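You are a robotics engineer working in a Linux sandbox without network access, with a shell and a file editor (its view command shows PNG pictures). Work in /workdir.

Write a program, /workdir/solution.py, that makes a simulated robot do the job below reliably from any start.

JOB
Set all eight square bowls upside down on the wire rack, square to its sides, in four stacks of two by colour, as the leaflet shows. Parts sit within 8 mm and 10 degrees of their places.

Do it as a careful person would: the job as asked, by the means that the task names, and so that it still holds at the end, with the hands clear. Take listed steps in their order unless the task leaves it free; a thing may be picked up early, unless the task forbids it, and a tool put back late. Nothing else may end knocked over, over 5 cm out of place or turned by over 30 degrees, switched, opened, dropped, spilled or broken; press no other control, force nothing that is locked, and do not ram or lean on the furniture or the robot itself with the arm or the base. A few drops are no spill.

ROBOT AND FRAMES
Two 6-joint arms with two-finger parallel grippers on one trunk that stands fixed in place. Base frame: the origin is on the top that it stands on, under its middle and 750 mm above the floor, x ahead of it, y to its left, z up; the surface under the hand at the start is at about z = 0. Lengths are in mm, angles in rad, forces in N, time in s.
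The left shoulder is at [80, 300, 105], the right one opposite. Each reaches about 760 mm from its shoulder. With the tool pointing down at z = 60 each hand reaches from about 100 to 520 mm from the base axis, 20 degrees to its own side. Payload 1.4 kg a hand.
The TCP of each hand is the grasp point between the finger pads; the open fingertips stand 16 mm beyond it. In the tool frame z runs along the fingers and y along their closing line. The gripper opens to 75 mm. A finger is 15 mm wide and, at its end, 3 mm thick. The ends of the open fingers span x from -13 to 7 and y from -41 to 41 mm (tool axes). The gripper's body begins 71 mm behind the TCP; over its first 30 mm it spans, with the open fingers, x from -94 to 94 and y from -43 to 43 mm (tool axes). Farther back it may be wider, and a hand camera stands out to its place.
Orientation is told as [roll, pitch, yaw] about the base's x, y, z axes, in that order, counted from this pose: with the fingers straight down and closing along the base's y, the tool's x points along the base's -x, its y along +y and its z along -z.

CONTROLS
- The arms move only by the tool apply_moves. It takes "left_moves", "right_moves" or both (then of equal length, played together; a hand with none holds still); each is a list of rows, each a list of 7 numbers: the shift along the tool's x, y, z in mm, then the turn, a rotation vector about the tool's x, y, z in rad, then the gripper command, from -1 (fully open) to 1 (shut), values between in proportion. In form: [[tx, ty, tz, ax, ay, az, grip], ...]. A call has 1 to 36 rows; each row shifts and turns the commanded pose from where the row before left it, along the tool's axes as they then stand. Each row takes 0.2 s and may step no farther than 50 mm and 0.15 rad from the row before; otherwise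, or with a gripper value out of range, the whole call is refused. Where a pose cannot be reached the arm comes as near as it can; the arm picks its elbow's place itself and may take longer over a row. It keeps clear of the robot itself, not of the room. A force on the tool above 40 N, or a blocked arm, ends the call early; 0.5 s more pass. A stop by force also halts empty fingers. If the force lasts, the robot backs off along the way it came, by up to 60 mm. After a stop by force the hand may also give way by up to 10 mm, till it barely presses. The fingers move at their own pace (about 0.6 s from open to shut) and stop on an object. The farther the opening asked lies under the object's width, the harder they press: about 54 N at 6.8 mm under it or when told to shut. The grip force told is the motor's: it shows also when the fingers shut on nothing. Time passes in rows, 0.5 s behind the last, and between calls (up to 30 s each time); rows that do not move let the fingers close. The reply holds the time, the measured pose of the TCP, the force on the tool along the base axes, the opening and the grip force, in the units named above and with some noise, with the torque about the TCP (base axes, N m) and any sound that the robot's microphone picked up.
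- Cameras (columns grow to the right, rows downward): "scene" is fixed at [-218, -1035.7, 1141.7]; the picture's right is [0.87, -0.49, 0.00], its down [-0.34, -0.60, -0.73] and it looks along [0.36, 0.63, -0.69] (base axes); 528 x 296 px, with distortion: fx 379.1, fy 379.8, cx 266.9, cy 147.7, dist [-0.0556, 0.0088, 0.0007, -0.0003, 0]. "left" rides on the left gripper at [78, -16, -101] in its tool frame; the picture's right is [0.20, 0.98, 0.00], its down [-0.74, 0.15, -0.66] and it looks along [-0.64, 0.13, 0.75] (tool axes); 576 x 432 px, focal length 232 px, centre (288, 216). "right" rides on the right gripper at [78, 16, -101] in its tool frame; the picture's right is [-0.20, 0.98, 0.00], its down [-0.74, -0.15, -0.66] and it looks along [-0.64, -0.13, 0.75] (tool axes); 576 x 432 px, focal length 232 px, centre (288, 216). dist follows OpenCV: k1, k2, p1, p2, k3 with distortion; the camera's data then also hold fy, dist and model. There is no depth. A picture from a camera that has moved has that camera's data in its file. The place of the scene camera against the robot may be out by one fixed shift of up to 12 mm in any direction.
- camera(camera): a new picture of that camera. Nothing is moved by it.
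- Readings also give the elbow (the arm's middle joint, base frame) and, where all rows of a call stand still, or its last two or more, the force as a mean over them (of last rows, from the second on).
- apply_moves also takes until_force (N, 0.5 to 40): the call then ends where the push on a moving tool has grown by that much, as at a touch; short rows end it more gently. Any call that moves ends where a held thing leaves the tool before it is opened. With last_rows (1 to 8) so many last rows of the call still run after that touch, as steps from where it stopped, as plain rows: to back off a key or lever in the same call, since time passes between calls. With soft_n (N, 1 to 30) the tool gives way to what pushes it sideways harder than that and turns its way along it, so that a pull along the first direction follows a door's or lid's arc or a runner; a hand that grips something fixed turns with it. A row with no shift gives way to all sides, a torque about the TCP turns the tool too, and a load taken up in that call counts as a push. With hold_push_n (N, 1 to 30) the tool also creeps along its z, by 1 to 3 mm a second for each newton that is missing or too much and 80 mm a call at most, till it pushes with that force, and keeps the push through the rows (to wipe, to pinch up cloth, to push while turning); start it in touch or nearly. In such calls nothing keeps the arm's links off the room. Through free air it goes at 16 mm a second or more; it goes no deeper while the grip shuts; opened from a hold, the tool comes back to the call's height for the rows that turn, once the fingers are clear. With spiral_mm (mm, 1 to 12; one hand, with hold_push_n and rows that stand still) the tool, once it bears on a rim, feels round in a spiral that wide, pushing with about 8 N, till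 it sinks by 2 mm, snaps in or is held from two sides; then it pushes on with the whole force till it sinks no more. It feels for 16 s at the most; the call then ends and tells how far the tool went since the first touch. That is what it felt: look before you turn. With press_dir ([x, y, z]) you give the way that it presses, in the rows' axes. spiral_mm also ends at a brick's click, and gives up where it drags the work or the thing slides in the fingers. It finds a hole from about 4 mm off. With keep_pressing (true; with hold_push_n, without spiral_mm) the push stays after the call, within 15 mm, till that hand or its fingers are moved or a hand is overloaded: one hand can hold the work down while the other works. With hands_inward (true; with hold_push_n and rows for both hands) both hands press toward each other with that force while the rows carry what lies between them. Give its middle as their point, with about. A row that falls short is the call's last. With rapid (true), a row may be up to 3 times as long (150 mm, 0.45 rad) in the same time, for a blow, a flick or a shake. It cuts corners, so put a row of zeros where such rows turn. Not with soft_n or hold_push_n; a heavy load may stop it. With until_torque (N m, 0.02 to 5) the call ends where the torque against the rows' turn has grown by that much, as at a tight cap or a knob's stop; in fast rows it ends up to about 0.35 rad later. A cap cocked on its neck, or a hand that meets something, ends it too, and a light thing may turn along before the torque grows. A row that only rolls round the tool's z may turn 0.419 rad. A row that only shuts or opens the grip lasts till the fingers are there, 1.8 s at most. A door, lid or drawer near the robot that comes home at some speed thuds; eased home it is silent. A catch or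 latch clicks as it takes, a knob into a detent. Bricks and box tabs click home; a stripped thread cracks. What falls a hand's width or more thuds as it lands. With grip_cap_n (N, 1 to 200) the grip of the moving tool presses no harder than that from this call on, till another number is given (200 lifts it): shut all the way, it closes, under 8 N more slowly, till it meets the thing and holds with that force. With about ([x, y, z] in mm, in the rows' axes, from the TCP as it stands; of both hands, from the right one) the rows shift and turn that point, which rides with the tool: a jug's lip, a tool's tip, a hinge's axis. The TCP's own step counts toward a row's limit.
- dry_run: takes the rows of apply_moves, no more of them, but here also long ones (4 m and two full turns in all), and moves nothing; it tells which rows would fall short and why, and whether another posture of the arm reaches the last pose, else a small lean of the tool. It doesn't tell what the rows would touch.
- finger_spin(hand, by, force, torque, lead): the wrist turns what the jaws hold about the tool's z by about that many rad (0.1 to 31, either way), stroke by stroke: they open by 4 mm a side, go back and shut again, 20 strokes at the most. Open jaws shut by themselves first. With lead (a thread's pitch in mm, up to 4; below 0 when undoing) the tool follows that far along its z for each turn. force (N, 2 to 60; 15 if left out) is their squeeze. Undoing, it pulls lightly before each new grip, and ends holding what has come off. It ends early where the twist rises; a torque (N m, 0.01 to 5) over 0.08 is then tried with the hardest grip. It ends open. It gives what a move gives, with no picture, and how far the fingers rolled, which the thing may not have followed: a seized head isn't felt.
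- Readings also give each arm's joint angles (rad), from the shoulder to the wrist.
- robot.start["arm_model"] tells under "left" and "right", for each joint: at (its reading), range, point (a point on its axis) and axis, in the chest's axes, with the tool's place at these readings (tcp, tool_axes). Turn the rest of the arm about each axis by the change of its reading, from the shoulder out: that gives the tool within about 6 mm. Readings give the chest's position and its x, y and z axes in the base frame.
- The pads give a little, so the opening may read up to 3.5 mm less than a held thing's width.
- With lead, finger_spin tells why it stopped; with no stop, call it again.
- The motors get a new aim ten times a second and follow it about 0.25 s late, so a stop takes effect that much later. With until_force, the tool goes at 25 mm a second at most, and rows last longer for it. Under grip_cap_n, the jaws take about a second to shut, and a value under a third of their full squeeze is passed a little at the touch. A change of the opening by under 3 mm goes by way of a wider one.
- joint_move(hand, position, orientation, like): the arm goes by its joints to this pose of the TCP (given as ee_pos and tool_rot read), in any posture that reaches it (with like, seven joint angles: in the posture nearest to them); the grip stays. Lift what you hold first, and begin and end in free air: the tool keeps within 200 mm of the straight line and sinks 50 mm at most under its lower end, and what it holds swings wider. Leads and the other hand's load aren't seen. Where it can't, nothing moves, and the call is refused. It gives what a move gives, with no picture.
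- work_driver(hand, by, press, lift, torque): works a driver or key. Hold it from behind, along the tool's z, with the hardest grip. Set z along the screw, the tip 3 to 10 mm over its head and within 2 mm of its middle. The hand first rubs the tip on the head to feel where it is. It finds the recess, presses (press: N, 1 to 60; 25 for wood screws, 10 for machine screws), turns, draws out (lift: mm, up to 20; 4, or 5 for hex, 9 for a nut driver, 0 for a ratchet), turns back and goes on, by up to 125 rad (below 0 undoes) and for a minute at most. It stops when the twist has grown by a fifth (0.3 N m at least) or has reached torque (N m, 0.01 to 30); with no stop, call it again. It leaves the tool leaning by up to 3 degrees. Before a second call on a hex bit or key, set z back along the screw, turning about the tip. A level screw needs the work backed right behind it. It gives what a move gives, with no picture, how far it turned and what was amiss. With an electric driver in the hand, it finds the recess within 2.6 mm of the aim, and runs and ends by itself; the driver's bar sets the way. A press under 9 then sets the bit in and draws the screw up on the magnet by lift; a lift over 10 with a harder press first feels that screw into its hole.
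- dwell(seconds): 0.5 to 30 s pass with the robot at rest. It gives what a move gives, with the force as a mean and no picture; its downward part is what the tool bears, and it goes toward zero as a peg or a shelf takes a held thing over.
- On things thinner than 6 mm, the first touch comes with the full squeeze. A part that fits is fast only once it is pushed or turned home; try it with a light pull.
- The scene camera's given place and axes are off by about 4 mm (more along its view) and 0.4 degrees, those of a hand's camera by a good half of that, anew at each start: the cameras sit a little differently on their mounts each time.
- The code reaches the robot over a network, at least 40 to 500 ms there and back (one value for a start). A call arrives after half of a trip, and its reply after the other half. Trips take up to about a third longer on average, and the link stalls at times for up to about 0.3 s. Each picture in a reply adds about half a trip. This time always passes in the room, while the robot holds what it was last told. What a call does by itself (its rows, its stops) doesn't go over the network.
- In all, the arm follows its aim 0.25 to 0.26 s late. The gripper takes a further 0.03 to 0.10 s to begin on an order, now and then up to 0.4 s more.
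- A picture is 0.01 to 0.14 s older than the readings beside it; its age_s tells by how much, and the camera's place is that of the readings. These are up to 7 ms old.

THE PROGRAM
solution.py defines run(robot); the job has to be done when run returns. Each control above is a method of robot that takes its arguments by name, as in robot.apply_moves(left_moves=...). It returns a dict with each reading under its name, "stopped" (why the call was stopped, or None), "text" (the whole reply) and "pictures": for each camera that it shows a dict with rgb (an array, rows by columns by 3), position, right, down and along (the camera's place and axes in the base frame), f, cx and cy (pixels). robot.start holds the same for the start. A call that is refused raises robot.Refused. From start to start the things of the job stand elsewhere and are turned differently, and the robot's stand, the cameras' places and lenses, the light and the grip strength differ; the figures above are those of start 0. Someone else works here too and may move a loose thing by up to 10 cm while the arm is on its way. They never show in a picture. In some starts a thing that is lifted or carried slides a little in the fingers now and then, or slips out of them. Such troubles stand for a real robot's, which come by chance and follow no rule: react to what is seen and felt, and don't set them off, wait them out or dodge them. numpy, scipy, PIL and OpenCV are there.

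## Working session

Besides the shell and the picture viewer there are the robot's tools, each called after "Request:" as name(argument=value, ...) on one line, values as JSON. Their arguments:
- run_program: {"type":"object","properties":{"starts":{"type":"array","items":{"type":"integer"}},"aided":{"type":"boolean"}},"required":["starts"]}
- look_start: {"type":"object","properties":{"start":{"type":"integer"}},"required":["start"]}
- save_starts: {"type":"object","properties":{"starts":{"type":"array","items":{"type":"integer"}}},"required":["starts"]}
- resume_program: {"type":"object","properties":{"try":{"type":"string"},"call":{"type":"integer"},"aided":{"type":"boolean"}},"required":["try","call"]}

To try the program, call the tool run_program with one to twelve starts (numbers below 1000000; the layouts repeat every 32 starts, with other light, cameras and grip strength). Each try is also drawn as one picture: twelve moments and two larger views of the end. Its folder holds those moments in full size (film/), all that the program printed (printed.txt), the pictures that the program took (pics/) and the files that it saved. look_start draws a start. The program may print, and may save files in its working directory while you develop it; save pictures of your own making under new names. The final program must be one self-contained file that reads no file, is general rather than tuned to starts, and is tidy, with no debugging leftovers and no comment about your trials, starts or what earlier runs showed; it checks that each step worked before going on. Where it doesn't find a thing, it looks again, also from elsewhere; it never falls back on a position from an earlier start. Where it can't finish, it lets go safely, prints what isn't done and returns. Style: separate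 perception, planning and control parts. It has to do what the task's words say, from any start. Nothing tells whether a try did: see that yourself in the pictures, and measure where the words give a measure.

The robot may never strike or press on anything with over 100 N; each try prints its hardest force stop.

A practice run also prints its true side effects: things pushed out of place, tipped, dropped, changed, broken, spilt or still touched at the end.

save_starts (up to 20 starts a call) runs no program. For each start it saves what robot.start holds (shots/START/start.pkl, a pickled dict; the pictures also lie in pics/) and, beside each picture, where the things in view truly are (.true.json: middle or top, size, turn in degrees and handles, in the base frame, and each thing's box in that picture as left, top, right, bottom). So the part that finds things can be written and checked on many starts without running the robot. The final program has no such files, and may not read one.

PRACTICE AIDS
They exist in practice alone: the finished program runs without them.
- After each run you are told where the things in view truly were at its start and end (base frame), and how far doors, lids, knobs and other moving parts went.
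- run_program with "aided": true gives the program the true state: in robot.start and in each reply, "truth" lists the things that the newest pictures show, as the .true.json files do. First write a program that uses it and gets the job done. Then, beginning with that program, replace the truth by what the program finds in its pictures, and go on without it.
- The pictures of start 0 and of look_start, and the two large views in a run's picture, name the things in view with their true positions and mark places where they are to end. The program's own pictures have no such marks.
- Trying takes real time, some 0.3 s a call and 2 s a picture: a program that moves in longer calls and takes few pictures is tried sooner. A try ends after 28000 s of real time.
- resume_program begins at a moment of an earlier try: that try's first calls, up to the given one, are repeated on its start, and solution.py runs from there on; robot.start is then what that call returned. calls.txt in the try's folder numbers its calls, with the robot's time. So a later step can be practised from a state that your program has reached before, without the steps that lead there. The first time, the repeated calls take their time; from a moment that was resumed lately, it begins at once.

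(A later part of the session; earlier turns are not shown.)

```bash
cd /workdir; cat src/a_geometry.py src/b1_things.py src/b2_robot.py src/c1_view.py
```

```text
"""Sets eight square bowls upside down on the wire rack, in four stacks of two by colour.

One hand pinches a bowl's wall and turns it over. The other takes it by its base and sets it on
the rack, while the first one watches. Lengths are in mm and angles in rad.
"""
import collections
import copy
import itertools

import cv2
import numpy as np
from scipy import ndimage
from scipy.spatial.transform import Rotation


class Setback(Exception):
    """A step did not go as planned; what is seen and felt decides how to go on."""


class NoWay(Setback):
    """No free posture or path was found, and nothing has moved."""


# ----------------------------------------------------------------------------
# Geometry: a pose is a 4x4 matrix, a doubt the covariance of a small step of it
# ----------------------------------------------------------------------------

def frame(rot=np.eye(3), pos=(0, 0, 0)):
    pose = np.zeros(np.broadcast_shapes(np.shape(rot)[:-2], np.shape(pos)[:-1]) + (4, 4))
    pose[..., :3, :3], pose[..., :3, 3], pose[..., 3, 3] = rot, pos, 1
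    return pose


def shift(x=0.0, y=0.0, z=0.0):
    return frame(pos=np.stack(np.broadcast_arrays(x, y, z), -1))


def turn(x=0.0, y=0.0, z=0.0):
    return frame(Rotation.from_rotvec(np.stack(np.broadcast_arrays(x, y, z), -1)).as_matrix())


def inverse(pose):
    back = np.swapaxes(pose[..., :3, :3], -1, -2)
    return frame(back, -(back @ pose[..., :3, 3:])[..., 0])


def carry(pose, points):
    return np.asarray(points, float) @ pose[:3, :3].T + pose[:3, 3]


def step_between(a, b):
    """Shift and rotation vector, along the axes of a, that lead from a to b."""
    delta = inverse(a) @ b
    return np.concatenate([delta[..., :3, 3], Rotation.from_matrix(delta[..., :3, :3]).as_rotvec()], -1)


def stepped(pose, step):
    return pose @ frame(Rotation.from_rotvec(step[..., 3:]).as_matrix(), step[..., :3])


def apart(a, b):
    """Distance in mm and angle in degrees between poses."""
    cosine = ((a[..., :3, :3] * b[..., :3, :3]).sum(axis=(-2, -1)) - 1) / 2
    return np.linalg.norm(a[..., :3, 3] - b[..., :3, 3], axis=-1), np.degrees(np.arccos(np.clip(cosine, -1, 1)))


def unit(vectors):
    vectors = np.asarray(vectors, float)
    return vectors / np.maximum(np.linalg.norm(vectors, axis=-1, keepdims=True), 1e-9)


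def lattice(*axes):
    return np.array(list(itertools.product(*axes)), float)


def doubt(mm, degrees):
    """The doubt of a pose that is known to about so many mm and degrees."""
    return np.diag(np.r_[np.broadcast_to(mm, 3), np.radians(np.broadcast_to(degrees, 3))] ** 2)


def handed_on(frame_doubt, pose):
    """What the doubt of a frame means for a body at that pose in it."""
    back = inverse(pose)
    rot, cross = back[:3, :3], np.cross(back[:3, 3], back[:3, :3].T).T
    lever = np.block([[rot, cross], [np.zeros((3, 3)), rot]])
    return lever @ frame_doubt @ lever.T
# ----------------------------------------------------------------------------
# The things of the job
# ----------------------------------------------------------------------------

# The shades of each colour as chroma; blue turns teal in the light that a green bowl throws on it.
COLOURS = {"pink": [(0.42, 0.01)], "yellow": [(0.49, 0.38)], "green": [(-0.02, 0.68)],
           "blue": [(-0.45, -0.2), (-0.4, 0.04)]}
BOWL_HEIGHT = 44.0
NESTING = 10.0
# Height over the foot, half width and squareness of the outer wall.
BOWL_PROFILE = np.array([(-0.3, 25, 5.2), (2, 26.6, 4.6), (3.5, 29.7, 4.4), (6, 33.0, 4.15), (9, 35.6, 3.8),
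                         (13, 38.2, 3.45), (18, 40.5, 3.1), (25, 42.8, 3.0), (34, 45.1, 2.95), (42.4, 46.8, 2.82)])
UPSIDE_DOWN = turn(x=np.pi)
QUARTERS = turn(z=np.arange(4) * np.pi / 2)

# The rack's frame lies on the table under its middle, with y along the wires.
RACK_BARS = np.array([
    (-105.5, 155.4, 160.2, 105.5, 166.6, 171), (-105.5, -163.4, 160.2, 105.5, -152.2, 171),
    (96.2, -152.4, 145.2, 103.8, 155.6, 152.6), (-104, -152.4, 144.9, -96.6, 155.6, 152.1),
    (94.8, 154.6, 5, 105.5, 165.6, 160), (94.5, -163.7, 5, 105.5, -152.6, 160),
    (-105.5, 154.6, 5, -95, 165.9, 160), (-105.5, -163.7, 5, -94.8, -152.6, 160)]).reshape(-1, 2, 3)
RACK_HALF = np.array([105.5, 165.0])
WIRE_PITCH, WIRE_RADIUS, WIRE_HEIGHT = 16.57, 1.4, 148.0
RACK_WIRES = np.array([((x, -143, WIRE_HEIGHT), (x, 153, WIRE_HEIGHT)) for x in 78.8 - WIRE_PITCH * np.arange(11)]
                      + [((-95, y, 145.3), (95, y, 145.3)) for y in (138.6, -43.1, -132.3)])
DECK = WIRE_HEIGHT + WIRE_RADIUS

# The leaflet: where the stacks stand on the rack, and the order of colours and layers.
STACKS = {"blue": (48, -55), "pink": (48, 63), "green": (-48, -55), "yellow": (-48, 63)}
ORDER = [(colour, layer) for layer in (0, 1) for colour in STACKS]


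def bowl_shape(count=64):
    """Points all over a bowl's outer wall. Its frame lies in its middle, with z toward its mouth."""
    angles = np.arange(count) * 2 * np.pi / count
    height, half, power = BOWL_PROFILE.T[..., None]
    radius = half / (np.abs(np.cos(angles)) ** power + np.abs(np.sin(angles)) ** power) ** (1 / power)
    points = np.stack([radius * np.cos(angles), radius * np.sin(angles), height + 0 * angles - BOWL_HEIGHT / 2], -1)
    return points.reshape(-1, 3)


BOWL_SHAPE = bowl_shape()
PAIR_SHAPE = np.vstack([BOWL_SHAPE, BOWL_SHAPE[-64:] + (0, 0, NESTING)])


def resting(x, y, support, yaw, mouth_up):
    """The pose of a bowl that lies flat at that height."""
    return shift(x, y, support + BOWL_HEIGHT / 2) @ turn(z=yaw) @ (np.eye(4) if mouth_up else UPSIDE_DOWN)


def alike(pose, model):
    """Of a bowl's four like poses, the one nearest to a model."""
    poses = pose @ QUARTERS
    return poses[np.argmin(apart(model, poses)[1])]
# ----------------------------------------------------------------------------
# The robot's shape and kinematics
# ----------------------------------------------------------------------------

HANDS = ("left", "right")
OTHER = {"left": "right", "right": "left"}
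TOOL_DOWN = np.diag([-1.0, 1.0, -1.0])
WIDE_OPEN = 75.0
# Along the tool's z: a finger's far and near edge in x, and its thickness.
FINGER = np.array([(14.6, -7.1, 5.85, 2.5), (9.9, -11.0, 5.93, 3.36), (-0.1, -19.2, 6.1, 4.98),
                   (-13.1, -29.9, 6.3, 7.21), (-28.1, -42.2, 6.56, 13.24), (-43.1, -54.5, 6.8, 19.26),
                   (-57.0, -66.0, 7.0, 27.0), (-72.0, -75.0, -6.0, 26.0)])
GRIPPER_BODY = lattice((-80, -12), (-50, 50), (-68, -100))
ARM_BALLS = 10


def finger_corners(opening, side, heights):
    """Corners of a finger's sections in the tool frame: inner far, inner near, outer near, outer far."""
    far, near, thick = (np.interp(-np.asarray(heights), -FINGER[:, 0], FINGER[:, k]) for k in (1, 2, 3))
    inner = side * (opening / 2 + 0.029 * (FINGER[0, 0] - heights))
    outer = side * (opening / 2 + thick)
    return np.stack([np.c_[x, y, heights] for x, y in ((far, inner), (near, inner), (near, outer), (far, outer))], 1)


def hand_bodies(opening):
    """The hand as convex bodies in the tool frame."""
    bodies = [GRIPPER_BODY]
    for side in (1, -1):
        corners = finger_corners(opening, side, FINGER[:, 0])
        bodies += [corners[a:b].reshape(-1, 3) for a, b in ((0, 4), (3, 8))]
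    return bodies


def wrist_balls(hand):
    """Balls (x, y, z, radius) that cover a hand's motor and camera, in its tool frame."""
    side = -1 if hand == "left" else 1
    return np.array([(-44, 0, -118, 32), (-44, 0, -150, 32), (88, 18 * side, -112, 20)]
                    + [(x, 0.2 * x * side, -114, 11) for x in (0, 20, 40, 60)])


def hand_balls(hand, opening):
    """Balls that cover a whole hand."""
    balls = [(x, y, -86, 27) for x in (-68, -20) for y in (-22, 22)] + [(-80, 0, -108, 22)]
    for x, out, z, radius in ((0, 1, 11, 6), (-8, 2, 5, 7), (0, 2, -2, 7), (-17, 3, -8, 8), (-2, 3, -15, 9),
                              (-27, 5, -20, 9), (-3, 7, -31, 11), (-22, 7, -33, 12), (-40, 8, -37, 12),
                              (-7, 12, -54, 16), (-32, 12, -56, 16), (-55, 12, -56, 16), (-80, 10, -64, 19)):
        balls += [(x, way * (opening / 2 + out), z, radius) for way in (1, -1)]
    return np.vstack([wrist_balls(hand), balls])


class Kinematics:
    """One arm, with the joints: swing, shoulder, elbow, wrist pitch, wrist yaw, roll."""

    def __init__(self, start, hand):
        model = start["arm_model"][hand]
        used = [0, 1, 3, 4, 5, 6]
        chest = np.array(start["chest position"]).round()
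        points = np.array(model["point"])[used] + chest
        axes = unit(np.array(model["axis"])[used])
        reads, ranges = np.array(model["at"])[used], np.array(model["range"])[used]
        tool = frame(np.array(model["tool_axes"]).T, np.array(model["tcp"]) + chest)
        wrist = points[5] + axes[5] * ((points[4] - points[5]) @ axes[5])
        self.base = np.r_[points[0, :2], points[1, 2]]
        self.reach = np.linalg.norm(points[1, :2] - points[0, :2])
        self.upper = np.linalg.norm(points[2] - points[1])
        self.fore = np.linalg.norm(points[3] - points[2])
        self.neck = np.linalg.norm(wrist - points[3])
        self.offsets, self.stand = np.zeros(6), shift(*self.base)
        self.tip = shift(*(carry(inverse(tool), wrist) * [-1, 0, -1]))
        sense = np.sign([axes[0, 2], 1, 1, 1, -axes[4] @ tool[:3, 0], axes[5] @ tool[:3, 2]])
        ends = self.joints(tool)[:, None] + sense[:, None] * (ranges - reads[:, None])
        self.low, self.high = ends.min(axis=1), ends.max(axis=1)
        self.low[2] = max(self.low[2], 0.3)

    def corrected(self, errors):
        """The same arm with offsets of its joints, a step of its stand and a step of its tool."""
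        arm = copy.copy(self)
        arm.offsets, arm.stand, arm.tip = errors[:6], stepped(self.stand, errors[6:12]), stepped(self.tip, errors[12:])
        return arm

    def joints(self, poses):
        """Joint angles for tool poses; NaN where the arm is too short."""
        poses = inverse(self.stand) @ poses @ inverse(self.tip)
        rot, wrist = poses[..., :3, :3], poses[..., :3, 3]
        swing = np.arctan2(wrist[..., 1], wrist[..., 0])
        out = np.stack([np.cos(swing), np.sin(swing), 0 * swing], -1)
        side = np.stack([-np.sin(swing), np.cos(swing), 0 * swing], -1)
        along = rot[..., 2]
        yaw = np.arcsin(np.clip((along * side).sum(-1), -1, 1))
        pitch = (np.arctan2((along * out).sum(-1), along[..., 2]) + np.pi / 2) % (2 * np.pi) - np.pi / 2
        hinge = np.cos(pitch)[..., None] * out - np.sin(pitch)[..., None] * np.array([0, 0, 1.0])
        roll = np.arctan2(-(rot[..., 1] * hinge).sum(-1), (rot[..., 0] * hinge).sum(-1))
        r = np.hypot(wrist[..., 0], wrist[..., 1]) - self.reach - self.neck * np.sin(pitch)
        z = wrist[..., 2] - self.neck * np.cos(pitch)
        bend = (r * r + z * z - self.upper ** 2 - self.fore ** 2) / (2 * self.upper * self.fore)
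        elbow = np.where(np.abs(bend) <= 1, np.arccos(np.clip(bend, -1, 1)), np.nan)
        shoulder = np.arctan2(r, z) - np.arctan2(self.fore * np.sin(elbow), self.upper + self.fore * np.cos(elbow))
        return np.stack([swing, shoulder, elbow, pitch - shoulder - elbow, yaw, roll], -1) - self.offsets

    def chain(self, joints):
        """Shoulder, elbow, knuckle and wrist points, the wrist yaw's axis and the tool's pose."""
        swing, shoulder, elbow, pitch, yaw, roll = np.moveaxis(joints + self.offsets, -1, 0)[..., None]
        ahead, left, up, origin = self.stand[:3].T
        out, side = np.cos(swing) * ahead + np.sin(swing) * left, np.cos(swing) * left - np.sin(swing) * ahead

        def leaning(angle):
            return np.sin(angle) * out + np.cos(angle) * up

        pitch = shoulder + elbow + pitch
        points = [origin + self.reach * out]
        for length, angle in ((self.upper, shoulder), (self.fore, shoulder + elbow), (self.neck, pitch)):
            points.append(points[-1] + length * leaning(angle))
        hinge = leaning(pitch + np.pi / 2)
        along = np.cos(yaw) * leaning(pitch) + np.sin(yaw) * side
        x_axis = np.cos(roll) * hinge + np.sin(roll) * np.cross(along, hinge)
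        return points, hinge, frame(np.stack([x_axis, np.cross(along, x_axis), along], -1), points[-1]) @ self.tip

    def pose(self, joints):
        return self.chain(joints)[2]

    def slack(self, joints):
        """The least distance of any joint from an end of its range."""
        return np.nan_to_num(np.minimum(joints - self.low, self.high - joints).min(-1), nan=-1.0)

    def balls(self, joints, on_hand):
        """Middles and radii of balls that cover the arm and what its hand bears, for any number of postures."""
        (shoulder, elbow, knuckle, wrist), hinge, poses = self.chain(joints)
        spots = [(shoulder + (elbow - shoulder) * t, 46) for t in (0.5, 0.75)]
        spots += [(elbow + (knuckle - elbow) * t, r) for t, r in ((0, 60), (0.25, 66), (0.5, 56), (0.75, 46), (1, 42))]
        spots += [(wrist - 48 * hinge, 38), (0.5 * (wrist + knuckle) - 25 * hinge, 36), (wrist, 34)]
        hand = on_hand[:, :3] @ np.swapaxes(poses[..., :3, :3], -1, -2) + poses[..., None, :3, 3]
        middles = np.concatenate([np.stack([spot for spot, _ in spots], -2), hand], -2)
        return middles, np.r_[[radius for _, radius in spots], on_hand[:, 3]]
# ----------------------------------------------------------------------------
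# Perception
# ----------------------------------------------------------------------------

# Marks in a picture's mask: what hides a thing, and what has the same colour as it.
HIDING, ALIKE = 1, 2


def chroma(rgb):
    """Colour as a point of the plane, grey at the origin, apart from brightness."""
    red, green, blue = rgb[..., 0], rgb[..., 1], rgb[..., 2]
    top = np.maximum(np.maximum(red, green), blue) + 8
    return np.stack([(red - 0.5 * (green + blue)) / top, 0.866 * (green - blue) / top], -1)


def resemblance(chromas, shade):
    """How much of a shade chromas have, less what they stray from its hue."""
    aim = np.float32(shade) / np.float32(np.dot(shade, shade))
    along, across = chromas @ aim, np.abs(chromas @ np.array([-aim[1], aim[0]]))
    return along - 2.0 * np.maximum(across - 0.15, 0)


def sample(image, pixels):
    """Bilinear samples of an image at pixels of any shape."""
    flat = np.asarray(pixels, np.float32).reshape(-1, 2)
    grid = np.resize(flat, (len(flat) // 512 + 1, 512, 2))
    values = cv2.remap(image, grid, None, cv2.INTER_LINEAR, borderMode=cv2.BORDER_REPLICATE)
    return values.reshape((-1,) + image.shape[2:])[:len(flat)].reshape(np.shape(pixels)[:-1] + image.shape[2:])


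class View:
    """A picture, freed of distortion, with the pose that was told for its camera."""

    def __init__(self, picture, white=None):
        self.focal = np.array([picture["f"], picture.get("fy", picture["f"])])
        self.middle = np.array([picture["cx"], picture["cy"]]) - 0.5
        self.rgb = np.asarray(picture["rgb"], np.float32)
        if np.any(picture.get("dist", 0)):
            lens = np.array([[self.focal[0], 0, self.middle[0]], [0, self.focal[1], self.middle[1]], [0, 0, 1]])
            self.rgb = cv2.undistort(self.rgb, lens, np.array(picture["dist"], float))
        axes = np.array([picture["right"], picture["down"], picture["along"]]).T
        self.pose = frame(Rotation.from_matrix(axes).as_matrix(), picture["position"])
        self.size = np.array(self.rgb.shape[1::-1])
        self.hidden = np.zeros(self.rgb.shape[:2], np.uint8)
        self.white = self.find_white() if white is None else white
        self.soft = cv2.GaussianBlur(self.rgb, (0, 0), 0.7)
        self.shades = np.log(self.soft + 25)
        self.chroma = chroma(self.soft * (self.white.mean() / self.white).astype(np.float32))
        self._likeness = {}

    def find_white(self):
        """The colour of the bright, nearly grey things, chiefly the table."""
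        pixels = self.rgb[::4, ::4].reshape(-1, 3)
        pixels = pixels[np.linalg.norm(chroma(pixels), axis=1) < 0.3]
        level = pixels.mean(axis=1)
        bright = pixels[(level >= np.percentile(level, 45)) & (level <= np.percentile(level, 92))]
        return np.maximum(np.median(bright, axis=0), 1.0)

    def likeness(self, colour):
        """About 1 where the picture has that bowl colour (or "any"), and 0 where it is grey or has another."""
        if not self._likeness:
            raw = np.array([np.max([resemblance(self.chroma, shade) for shade in shades], axis=0)
                            for shades in COLOURS.values()])
            self._likeness = dict(zip(COLOURS, np.clip(raw - 2 * (raw.max(axis=0) - raw), -0.2, 0.9)), any=raw.max(axis=0))
        return self._likeness[colour]

    def project(self, points):
        """Pixels of points that are given in the camera's frame."""
        return points[..., :2] / np.maximum(points[..., 2:], 1.0) * self.focal + self.middle

    def rays(self, pixels):
        flat = (np.asarray(pixels, float) - self.middle) / self.focal
        return np.concatenate([flat, np.ones_like(flat[..., :1])], -1)

    def shows(self, pixels, marks=HIDING, border=3):
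        """Which pixels lie in the picture and bear none of these marks."""
        inside = ((pixels >= border) & (pixels <= self.size - 1 - border)).all(axis=-1)
        cells = np.clip(np.round(pixels), 0, self.size - 1).astype(int)
        return inside & (self.hidden[cells[..., 1], cells[..., 0]] & marks == 0)

    def covered(self, bodies, grow=0):
        """Mask of convex bodies, each a set of points in the camera's frame."""
        mask = np.zeros_like(self.hidden)
        for points in bodies:
            points = points[points[:, 2] > 8]
            if len(points) >= 3:
                pixels = np.clip(self.project(points), -4000, 4000)
                cv2.fillConvexPoly(mask, cv2.convexHull(np.round(pixels * 8).astype(np.int32)), 1, shift=3)
        if grow:
            mask = cv2.dilate(mask, cv2.getStructuringElement(cv2.MORPH_ELLIPSE, (2 * grow + 1, 2 * grow + 1)))
        return mask

    def normal_slopes(self, pose, points, normals):
        """How many pixels points move along their normals for a step of the body's pose."""
        seen = carry(pose, points)
        scaled = normals * self.focal / seen[:, 2:]
        pull = np.c_[scaled, -(scaled * seen[:, :2]).sum(axis=1) / seen[:, 2]] @ pose[:3, :3]
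        return np.c_[pull, np.cross(points, pull)]


class Fit:
    """A body's pose, its doubt, how much of the body was seen and how well it matched."""

    def __init__(self, pose, pose_doubt, seen, matched):
        self.pose, self.doubt, self.seen, self.matched = pose, pose_doubt, seen, matched

    def surprises(self, expected, expected_doubt):
        step = step_between(expected, self.pose)
        return step @ np.linalg.solve(expected_doubt + self.doubt, step) > 20


NO_FIT = Fit(None, None, 0.0, 0.0)


def robust_step(slopes, gaps, weights, scale, pull, information):
    """Gauss-Newton step that closes the gaps, ignores stray ones and heeds a prior."""
    step = np.zeros(len(pull))
    for _ in range(4):
        trust = weights / (1 + ((gaps - slopes @ step) / scale) ** 2) ** 2
        normal = slopes.T @ (slopes * trust[:, None]) + information
        step = np.linalg.solve(normal, slopes.T @ (trust * gaps) + information @ pull)
    return step, normal


def refine_edges(view, pixels, normals):
    """Offsets along the normals to where the colour is halfway between its two sides."""
    offsets = np.arange(-3, 3.01, 0.5)
    colours = sample(view.rgb, pixels[:, None] + offsets[:, None] * normals[:, None])
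    inner, outer = colours[:, :2].mean(axis=1), colours[:, -2:].mean(axis=1)
    change = inner - outer
    share = ((colours - outer[:, None]) * change[:, None]).sum(-1) / ((change ** 2).sum(-1)[:, None] + 1)
    return 0.5 * (np.clip(share, 0, 1).sum(axis=1) - len(offsets) / 2)
```

```bash
cd /workdir; cat src/c2_fingers.py src/c3_bowls.py src/c4_rack.py src/c5_world.py
```

```text
def finger_outline(view, tool, opening):
    """Points on the edges of both fingers that the hand's camera sees, with pixels and normals."""
    points, ahead = [], []
    for side in (1, -1):
        tip = finger_corners(opening, side, FINGER[:1, 0])[0]
        lines = [finger_corners(opening, side, np.linspace(13.5, -26, 25))[:, 0],
                 finger_corners(opening, side, np.linspace(13.5, -42, 31))[:, 2],
                 np.linspace(tip[0], tip[1], 7)[1:]]
        points += [line[:-1] for line in lines]
        ahead += [line[1:] for line in lines]
    points = np.vstack(points)
    pixels = view.project(carry(tool, points))
    along = unit(view.project(carry(tool, np.vstack(ahead))) - pixels)
    return points, pixels, np.c_[along[:, 1], -along[:, 0]]


def find_camera_mount(view, told_tool, opening):
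    """The camera's true pose in the tool frame, from where its picture shows the open fingers."""
    told = inverse(view.pose) @ told_tool

    def contrast(spots, normals):
        return np.linalg.norm(sample(view.shades, spots + normals) - sample(view.shades, spots - normals), axis=-1)

    _, pixels, normals = finger_outline(view, told, opening)
    shifts = lattice(range(-16, 17, 2), range(-16, 17, 2))
    best = shifts[np.minimum(contrast(pixels + shifts[:, None], 2 * normals), 1.5).mean(axis=1).argmax()]
    error = np.r_[told[:3, :3].T @ np.r_[0.55 * best, 0], 0, 0, 0]
    for reach in (7, 6, 5, 4, 3, 3, 3, 2, 2, 2):
        tool = stepped(told, error)
        points, pixels, normals = finger_outline(view, tool, opening)
        offsets = np.arange(-reach, reach + 0.1, 0.5)
        strength = contrast(pixels[:, None] + offsets[:, None] * normals[:, None], normals[:, None])
        gaps = offsets[strength.argmax(axis=1)]
        gaps += np.clip(refine_edges(view, pixels + gaps[:, None] * normals, normals), -1, 1)
        found = strength.max(axis=1) > 0.25
        error += robust_step(view.normal_slopes(tool, points, normals), gaps, 4.0 * found, max(0.6, reach / 2.5),
                             -error, np.linalg.inv(doubt(2.5, 0.3)))[0]
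    return inverse(stepped(told, error * (np.mean(found & (np.abs(gaps) < 1)) > 0.5)))
EDGE_LOSS = 0.45


def bowl_outline(view, pose, count=120, shape=BOWL_SHAPE):
    """Evenly spaced points of a bowl's outline: on the bowl, as pixels, and their outward normals."""
    pixels = view.project(carry(pose, shape))
    hull = cv2.convexHull(pixels.astype(np.float32), returnPoints=False)[:, 0]
    after = np.roll(hull, -1)
    sides = pixels[after] - pixels[hull]
    lengths = np.maximum(np.linalg.norm(sides, axis=1), 1e-6)
    ends = np.cumsum(lengths)
    marks = (np.arange(count) + 0.5) * ends[-1] / count
    k = np.searchsorted(ends, marks)
    share = (1 - (ends[k] - marks) / lengths[k])[:, None]
    points = shape[hull[k]] * (1 - share) + shape[after[k]] * share
    return points, view.project(carry(pose, points)), unit(np.c_[sides[k, 1], -sides[k, 0]])


def bowl_share(view, pose, colour=None):
    """How much of a bowl at that pose would be seen; with a colour, how much of what is seen has it."""
    pose = inverse(view.pose) @ pose
    if pose[2, 3] < 55:
        return 0.0
    _, pixels, _ = bowl_outline(view, pose, 40)
    middle = pixels.mean(axis=0)
    pixels = middle + np.array([0.4, 0.7, 0.9])[:, None, None] * (pixels - middle)
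    seen = view.shows(pixels)
    if colour is None:
        return seen.mean()
    return (seen & (sample(view.likeness(colour), pixels) > 0.3)).sum() / max(seen.sum(), 1)


def find_bowl_edges(view, colour, pixels, normals, reach):
    """Along each normal, the offset at which a colour ends for good, and how far that can be trusted.

    Glare whitens parts of a bowl. So from afar an early end counts for little, and close by it is the
    sharp edge at or beyond the colour's end that counts.
    """
    offsets = np.arange(-reach - 3, reach + 3.01)
    spots = pixels[:, None] + offsets[:, None] * normals[:, None]
    clear = view.shows(spots, HIDING | ALIKE * (offsets > 0))
    ahead = np.maximum.accumulate((sample(view.likeness(colour), spots) * clear)[:, ::-1], axis=1)[:, ::-1]
    falls = ahead[:, 1:-5] - ahead[:, 5:-1]
    strength = np.minimum(falls / 0.4, 1.5) * (falls > 0.16) * (ahead[:, 1:-5] > 0.35)
    if reach <= 4:
        shades = sample(view.shades, spots)
        edges = np.linalg.norm(shades[:, 2:-4] - shades[:, 4:-2], axis=-1)
        glare = (shades[:, 1:-5].mean(axis=-1) > np.log(view.white.mean())) & (ahead[:, 5:-1] < 0.35) & (edges > 0.3)
        strength = np.maximum(strength, 0.8 * glare) * edges / (edges + 0.15)
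    strength *= clear[:, :-6] & clear[:, 3:-3] & clear[:, 6:]
    offsets = offsets[3:-3]
    best = np.argmax(strength * (1 - 0.4 * (offsets / reach) ** 2), axis=1)
    gaps, trust = offsets[best], np.minimum(2 * strength[np.arange(len(best)), best], 1)
    if reach > 4:
        return gaps, np.where(gaps < -1, 0.2, 1) * trust
    return gaps + np.clip(refine_edges(view, pixels + gaps[:, None] * normals, normals), -1, 1) + EDGE_LOSS, trust


def fit_bowl(views, colour, guess, guess_doubt, shape=BOWL_SHAPE):
    """Moves a guessed bowl, or a nested pair, until in each picture its outline lies on the edge of its colour."""
    pose, information = guess, np.linalg.inv(guess_doubt)
    widest = [np.clip(24 * view.focal[0] / apart(view.pose, guess)[0], 6, 24) for view in views]
    for reaches in (*np.geomspace(widest, 3, 6).round(), *np.outer((3, 2, 2), np.ones(len(views)))):
        rows, seen, found = [], [], []
        for view, reach in zip(views, reaches):
            own = inverse(view.pose) @ pose
            points, pixels, normals = bowl_outline(view, own, shape=shape)
            gaps, trust = find_bowl_edges(view, colour, pixels, normals, reach)
            rows.append(np.c_[np.c_[view.normal_slopes(own, points, normals), gaps] / max(0.7, reach / 3), 0.5 * trust])
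            seen.append(view.shows(pixels + 4 * normals, HIDING | ALIKE) & view.shows(pixels - 4 * normals))
            found.append(seen[-1] & (trust > 0.4) & (np.abs(gaps) < 1.5))
        rows = np.vstack(rows)
        step, normal = robust_step(rows[:, :6], rows[:, 6], rows[:, 7], 1.5, step_between(pose, guess), information)
        pose = stepped(pose, step)
    return Fit(pose, np.linalg.inv(normal), np.mean(seen), np.sum(found) / max(np.sum(seen), 1))


def find_patches(view, colour, taken):
    """Middles of the patches of a colour that lie outside a mask, the largest first."""
    patches = cv2.morphologyEx((view.likeness(colour) > 0.4).astype(np.uint8), cv2.MORPH_CLOSE, np.ones((5, 5)))
    depth = cv2.distanceTransform(np.pad(patches & (taken == 0), 1), cv2.DIST_L2, 5)[1:-1, 1:-1]
    found = []
    while depth.max() > 5 and len(found) < 6:
        radius, pixel = depth.max(), np.unravel_index(depth.argmax(), depth.shape)[::-1]
        found.append(np.array(pixel, float))
        cv2.circle(depth, tuple(map(int, pixel)), int(2 * radius), 0, -1)
    return found
RACK_MATCH = 0.07


def rack_lines(eye):
    """The rack's wires and those edges of its bars that face an eye, as ends and radii."""
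    lines = [(*ends, WIRE_RADIUS) for ends in RACK_WIRES]
    for bar in RACK_BARS:
        along = np.argmax(bar[1] - bar[0])
        first, second = (along + 1) % 3, (along + 2) % 3
        for i, j in itertools.product((0, 1), repeat=2):
            if (eye[first] > bar[i, first]) == i or (eye[second] > bar[j, second]) == j:
                ends = bar.copy()
                ends[:, first], ends[:, second] = bar[i, first], bar[j, second]
                lines.append((*ends, 0.0))
    return lines


def rack_profiles(view, pose, reach):
    """For short pieces of the rack's lines: their middles, normals, and how well each pixel offset suits them."""
    pieces = []
    for start, end, radius in rack_lines(inverse(pose)[:3, 3]):
        marks = np.linspace(start, end, int(np.linalg.norm(end - start) / 24) + 1)
        pieces += [np.r_[a, b, radius] for a, b in zip(marks, marks[1:])]
    pieces = np.array(pieces)
    first, last = carry(pose, pieces[:, :3]), carry(pose, pieces[:, 3:6])
    a, b = view.project(first), view.project(last)
    lengths = np.linalg.norm(b - a, axis=1)
    use = (np.minimum(first[:, 2], last[:, 2]) > 30) & (lengths > 4) & view.shows((a + b) / 2, border=6)
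    pieces, a, b, lengths = pieces[use], a[use], b[use], lengths[use]
    along = unit(b - a)
    normals = np.c_[along[:, 1], -along[:, 0]]
    offsets = np.arange(-reach - 10, reach + 10.1, 0.5)
    spots = (a + b)[:, None] / 2 + (np.minimum(lengths, 30)[:, None] * np.linspace(-0.45, 0.45, 6))[..., None] \
        * along[:, None]
    spots = spots[:, None] + offsets[:, None, None] * normals[:, None, None]
    shades = sample(view.shades, spots).mean(axis=2)
    edges = np.linalg.norm(np.roll(shades, 1, axis=1) - np.roll(shades, -1, axis=1), axis=-1)
    edges = edges / (edges + 0.06)
    half = np.round(2 * pieces[:, 6] * view.focal[0] / first[use, 2]).astype(int).clip(2, 16) * (pieces[:, 6] > 0)
    rows, columns = np.arange(len(pieces))[:, None], np.arange(len(offsets))
    suits = np.sqrt(edges[rows, (columns - half[:, None]) % len(offsets)]
                    * edges[rows, (columns + half[:, None]) % len(offsets)])
    suits -= ndimage.uniform_filter1d(suits, 25, axis=1)
    suits *= ndimage.minimum_filter1d(view.shows(spots).all(axis=2).astype(np.float32), 9, axis=1)
    weights = np.sqrt(np.minimum(lengths, 30) / 30)[:, None]
    return (pieces[:, :3] + pieces[:, 3:6]) / 2, normals, (weights * suits[:, 20:-20]).astype(np.float32)


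def anneal(slopes, profiles, pull, information, blurs, count):
    """The step of a pose that lays most pieces on their peaks, by a search from coarse to fine."""
    random = np.random.default_rng(0)
    middle, rows = profiles.shape[1] // 2, np.arange(len(profiles)) * profiles.shape[1]
    stiffness = slopes.T @ slopes / len(slopes)

    def jitter(normal):
        return random.standard_normal((count, 6)) @ np.linalg.cholesky(np.linalg.inv(normal)).T

    steps = jitter(information + stiffness / (middle / 3) ** 2)
    for blur in blurs:
        table = ndimage.gaussian_filter1d(ndimage.maximum_filter1d(profiles, 2 * int(blur) + 1, axis=1), blur, axis=1)
        table[:, [0, -1]] = 0
        cells = np.clip((2 * steps @ slopes.T + middle + 0.5).astype(np.int32), 0, 2 * middle)
        scores = table.ravel()[cells + rows].sum(axis=1) - 0.3 * (((steps - pull) @ information) * (steps - pull)).sum(1)
        elite = steps[np.argsort(-scores)[:count // 12]]
        steps = np.resize(elite, (count, 6)) + jitter(4 * information + stiffness / (0.35 * blur) ** 2)
        steps[:len(elite)] = elite
    return elite[0]


def fit_rack(view, guess, guess_doubt, reaches):
    """Moves a guessed rack until its wires and bars lie on lines of the picture."""
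    pose, information = guess, np.linalg.inv(guess_doubt)
    for reach in reaches:
        points, normals, profiles = rack_profiles(view, pose, reach)
        if len(points) < 12:
            return Fit(guess, guess_doubt, 0.0, 0.0)
        blurs = np.geomspace(min(reach / 4, 5), 1, 6 + reach // 3)
        profiles[np.abs(points[:, 2] - WIRE_HEIGHT) < 0.01] *= 0.5
        pose = stepped(pose, anneal(view.normal_slopes(pose, points, normals), profiles,
                                    step_between(pose, guess), information, blurs, 150 * reach))
    for reach in (3, 2, 2):
        points, normals, profiles = rack_profiles(view, pose, reach)
        if len(points) < 12:
            return Fit(guess, guess_doubt, 0.0, 0.0)
        peaks = np.maximum(profiles - 0.6 * profiles.max(axis=1, keepdims=True), 1e-6)
        gaps = peaks @ np.arange(-reach, reach + 0.1, 0.5) / peaks.sum(axis=1)
        weights = np.clip(profiles.max(axis=1) / 0.2, 0, 1) ** 2
        step, normal = robust_step(view.normal_slopes(pose, points, normals), gaps, weights, 1.2,
                                   step_between(pose, guess), information)
        pose = stepped(pose, step)
    wires = np.abs(points[:, 2] - WIRE_HEIGHT) < 0.01
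    peaks = profiles[:, 2 * reach - 1:2 * reach + 2].mean(axis=1)
    scores = [peaks[group].sum() / (group.sum() + 15) for group in (wires, ~wires)]
    return Fit(pose, np.linalg.inv(normal), len(points) / 300, 0.25 * scores[0] + 0.75 * scores[1])


def find_rack(view, guesses, guess_doubt, reaches):
    """The best fit from several guesses. The wires look alike, so it is tried some wires farther on, too."""
    best = max((fit_rack(view, guess, guess_doubt, reaches) for guess in guesses), key=lambda fit: fit.matched)
    loose = guess_doubt + doubt((20, 5, 0), 0)
    for _ in range(3):
        rivals = [fit_rack(view, best.pose @ shift(x=k * WIRE_PITCH), loose, (10,)) for k in (-3, -2, -1, 1, 2, 3)]
        rivals = [fit for fit in rivals if fit.matched > best.matched and apart(fit.pose, best.pose)[0] > 8]
        if not rivals:
            break
        best = max(rivals, key=lambda fit: fit.matched)
    return best
SIGHT = 580.0


class Limb:
    """What is known of one arm: its kinematics as told and as calibrated, its posture and its camera."""

    def __init__(self, start, name):
        self.name = name
        self.told = self.model = Kinematics(start, name)
        self.note(start)
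        view = View(start["pictures"][name])
        self.white = view.white
        self.told_mount = inverse(self.tool) @ view.pose
        self.mount = find_camera_mount(view, self.tool, self.width)

    def note(self, reading):
        rot = Rotation.from_euler("xyz", reading[self.name + "_tool_rot"]).as_matrix() @ TOOL_DOWN
        self.joints = self.told.joints(frame(rot, reading[self.name + "_ee_pos"]))
        self.width = reading[self.name + "_grip_width"]
        self.angles = reading[self.name + "_joint angles"]

    @property
    def tool(self):
        return self.model.pose(self.joints)

    def bodies(self):
        """The arm and its hand as convex bodies in the base frame; the hand's come first."""
        spokes = unit(lattice((-1, 0, 1), (-1, 0, 1), (-1, 0, 1)))
        balls = zip(*self.model.balls(self.joints, wrist_balls(self.name)))
        tool = self.tool
        return [carry(tool, body) for body in hand_bodies(self.width)] + [m + r * spokes for m, r in balls]


class Calibration:
    """The errors of both arms and the rack's place, estimated together from sightings of the rack."""

    ARM = np.r_[np.radians([2.0] * 6), [6.0] * 3, np.radians([0.5] * 3), [1.0] * 3, np.radians([0.3] * 3)]
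    RACK = np.array([25.0, 25.0, 0.1])
    CREEP = np.r_[0.02 * ARM, 0.02 * ARM, 0.3, 0.3, 0.001]

    def __init__(self):
        self.state = np.zeros(39)
        self.doubt = np.diag(np.r_[self.ARM, self.ARM, self.RACK] ** 2)

    @staticmethod
    def arm(limb, state):
        return limb.told.corrected(state[18 * HANDS.index(limb.name):][:18])

    @staticmethod
    def rack(state):
        return shift(*state[36:38]) @ turn(z=state[38])

    def move_rack(self, pose):
        """Forgets where the rack was, and takes it to be near that pose."""
        self.state[36:] = *pose[:2, 3], np.arctan2(pose[1, 0], pose[0, 0])
        self.doubt[36:], self.doubt[:, 36:] = 0, 0
        self.doubt[36:, 36:] = np.diag(self.RACK ** 2)

    def expect(self, limb, state):
        """The rack's pose in a hand's camera, and its slopes by the state."""
        poses = np.array([inverse(self.arm(limb, s).pose(limb.joints) @ limb.mount) @ self.rack(s)
                          for s in np.vstack([state, state + 1e-4 * np.eye(len(state))])])
        return poses[0], step_between(poses[0], poses[1:]).T / 1e-4

    def update(self, limb, seen, noise):
        """An iterated Kalman step for one sighting."""
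        state, before = self.state, self.doubt + np.diag(self.CREEP ** 2)
        for _ in range(3):
            expected, slopes = self.expect(limb, state)
            gain = before @ slopes.T @ np.linalg.inv(slopes @ before @ slopes.T + noise)
            state = self.state + gain @ (step_between(expected, seen) + slopes @ (state - self.state))
        after = before - gain @ slopes @ before
        self.state, self.doubt = state, (after + after.T) / 2


class HandView(View):
    """A hand's picture, with its camera's pose as calibrated and the arms as they stood before it."""

    def __init__(self, picture, limb, other):
        super().__init__(picture, limb.white)
        limb.joints = limb.told.joints(self.pose @ inverse(limb.told_mount))
        self.limb, self.pose = limb, limb.tool @ limb.mount
        self.doubt, self.on_rack = doubt(2.0, 0.6), False
        self.own_hand = self.covered([self.own(body) for body in limb.bodies()[:10]], 2)
        self.other_arm = [self.own(body) for body in other.bodies()]

    def own(self, points):
        """Points of the base frame in the camera's frame."""
        return carry(inverse(self.pose), points)

    def arms(self, within=np.inf):
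        """Mask of the own hand, and of what is nearer than so far of the other arm."""
        near = [body for body in self.other_arm if np.linalg.norm(body.mean(axis=0)) < within]
        return self.own_hand | self.covered(near, 2)

    def ray(self, pixel):
        return self.pose[:3, :3] @ unit(self.rays(pixel))

    def in_plain_sight(self, points):
        """At which points a bowl would have been found in this picture."""
        self.hidden = cv2.dilate(self.arms(), np.ones((31, 31)))
        points = self.own(points)
        near = (points[:, 2] > 80) & (np.linalg.norm(points, axis=1) < SIGHT - 60)
        return near & self.shows(self.project(points), border=45)


class Bowl:
    """A bowl. While a limb holds it, local is its pose in that tool's frame; else in the base frame."""

    def __init__(self, colour, pose, pose_doubt=None, support=None):
        self.colour, self.local, self.doubt, self.support = colour, pose, pose_doubt, support
        self.holder = self.grasp = None
        self.views, self.tried = [], []
        self.sightings = self.shifts = 0
        self.placed = self.from_rack = self.given_up = False

    @property
    def pose(self):
        return self.local if self.holder is None else self.holder.tool @ self.local

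    @property
    def middle(self):
        return self.pose[:3, 3]

    @property
    def mouth_up(self):
        return self.pose[2, 2] > 0

    @property
    def askew(self):
        return abs(self.pose[2, 2]) < 0.975

    @property
    def body(self):
        return carry(self.pose, BOWL_SHAPE[::4])

    def taken(self, limb, grasp):
        self.local, self.holder, self.grasp = inverse(grasp.held), limb, grasp
        self.support, self.placed, self.views, self.tried = None, False, [], []

    def move_to(self, pose):
        self.local = pose if self.holder is None else inverse(self.holder.tool) @ pose

    def levelled(self, support):
        """Its pose if it lay flat at that height."""
        pose = self.pose
        edge = pose[:2, np.argmin(np.abs(pose[2, :2]))]
        return alike(resting(*pose[:2, 3], support, np.arctan2(edge[1], edge[0]), self.mouth_up), pose)
```

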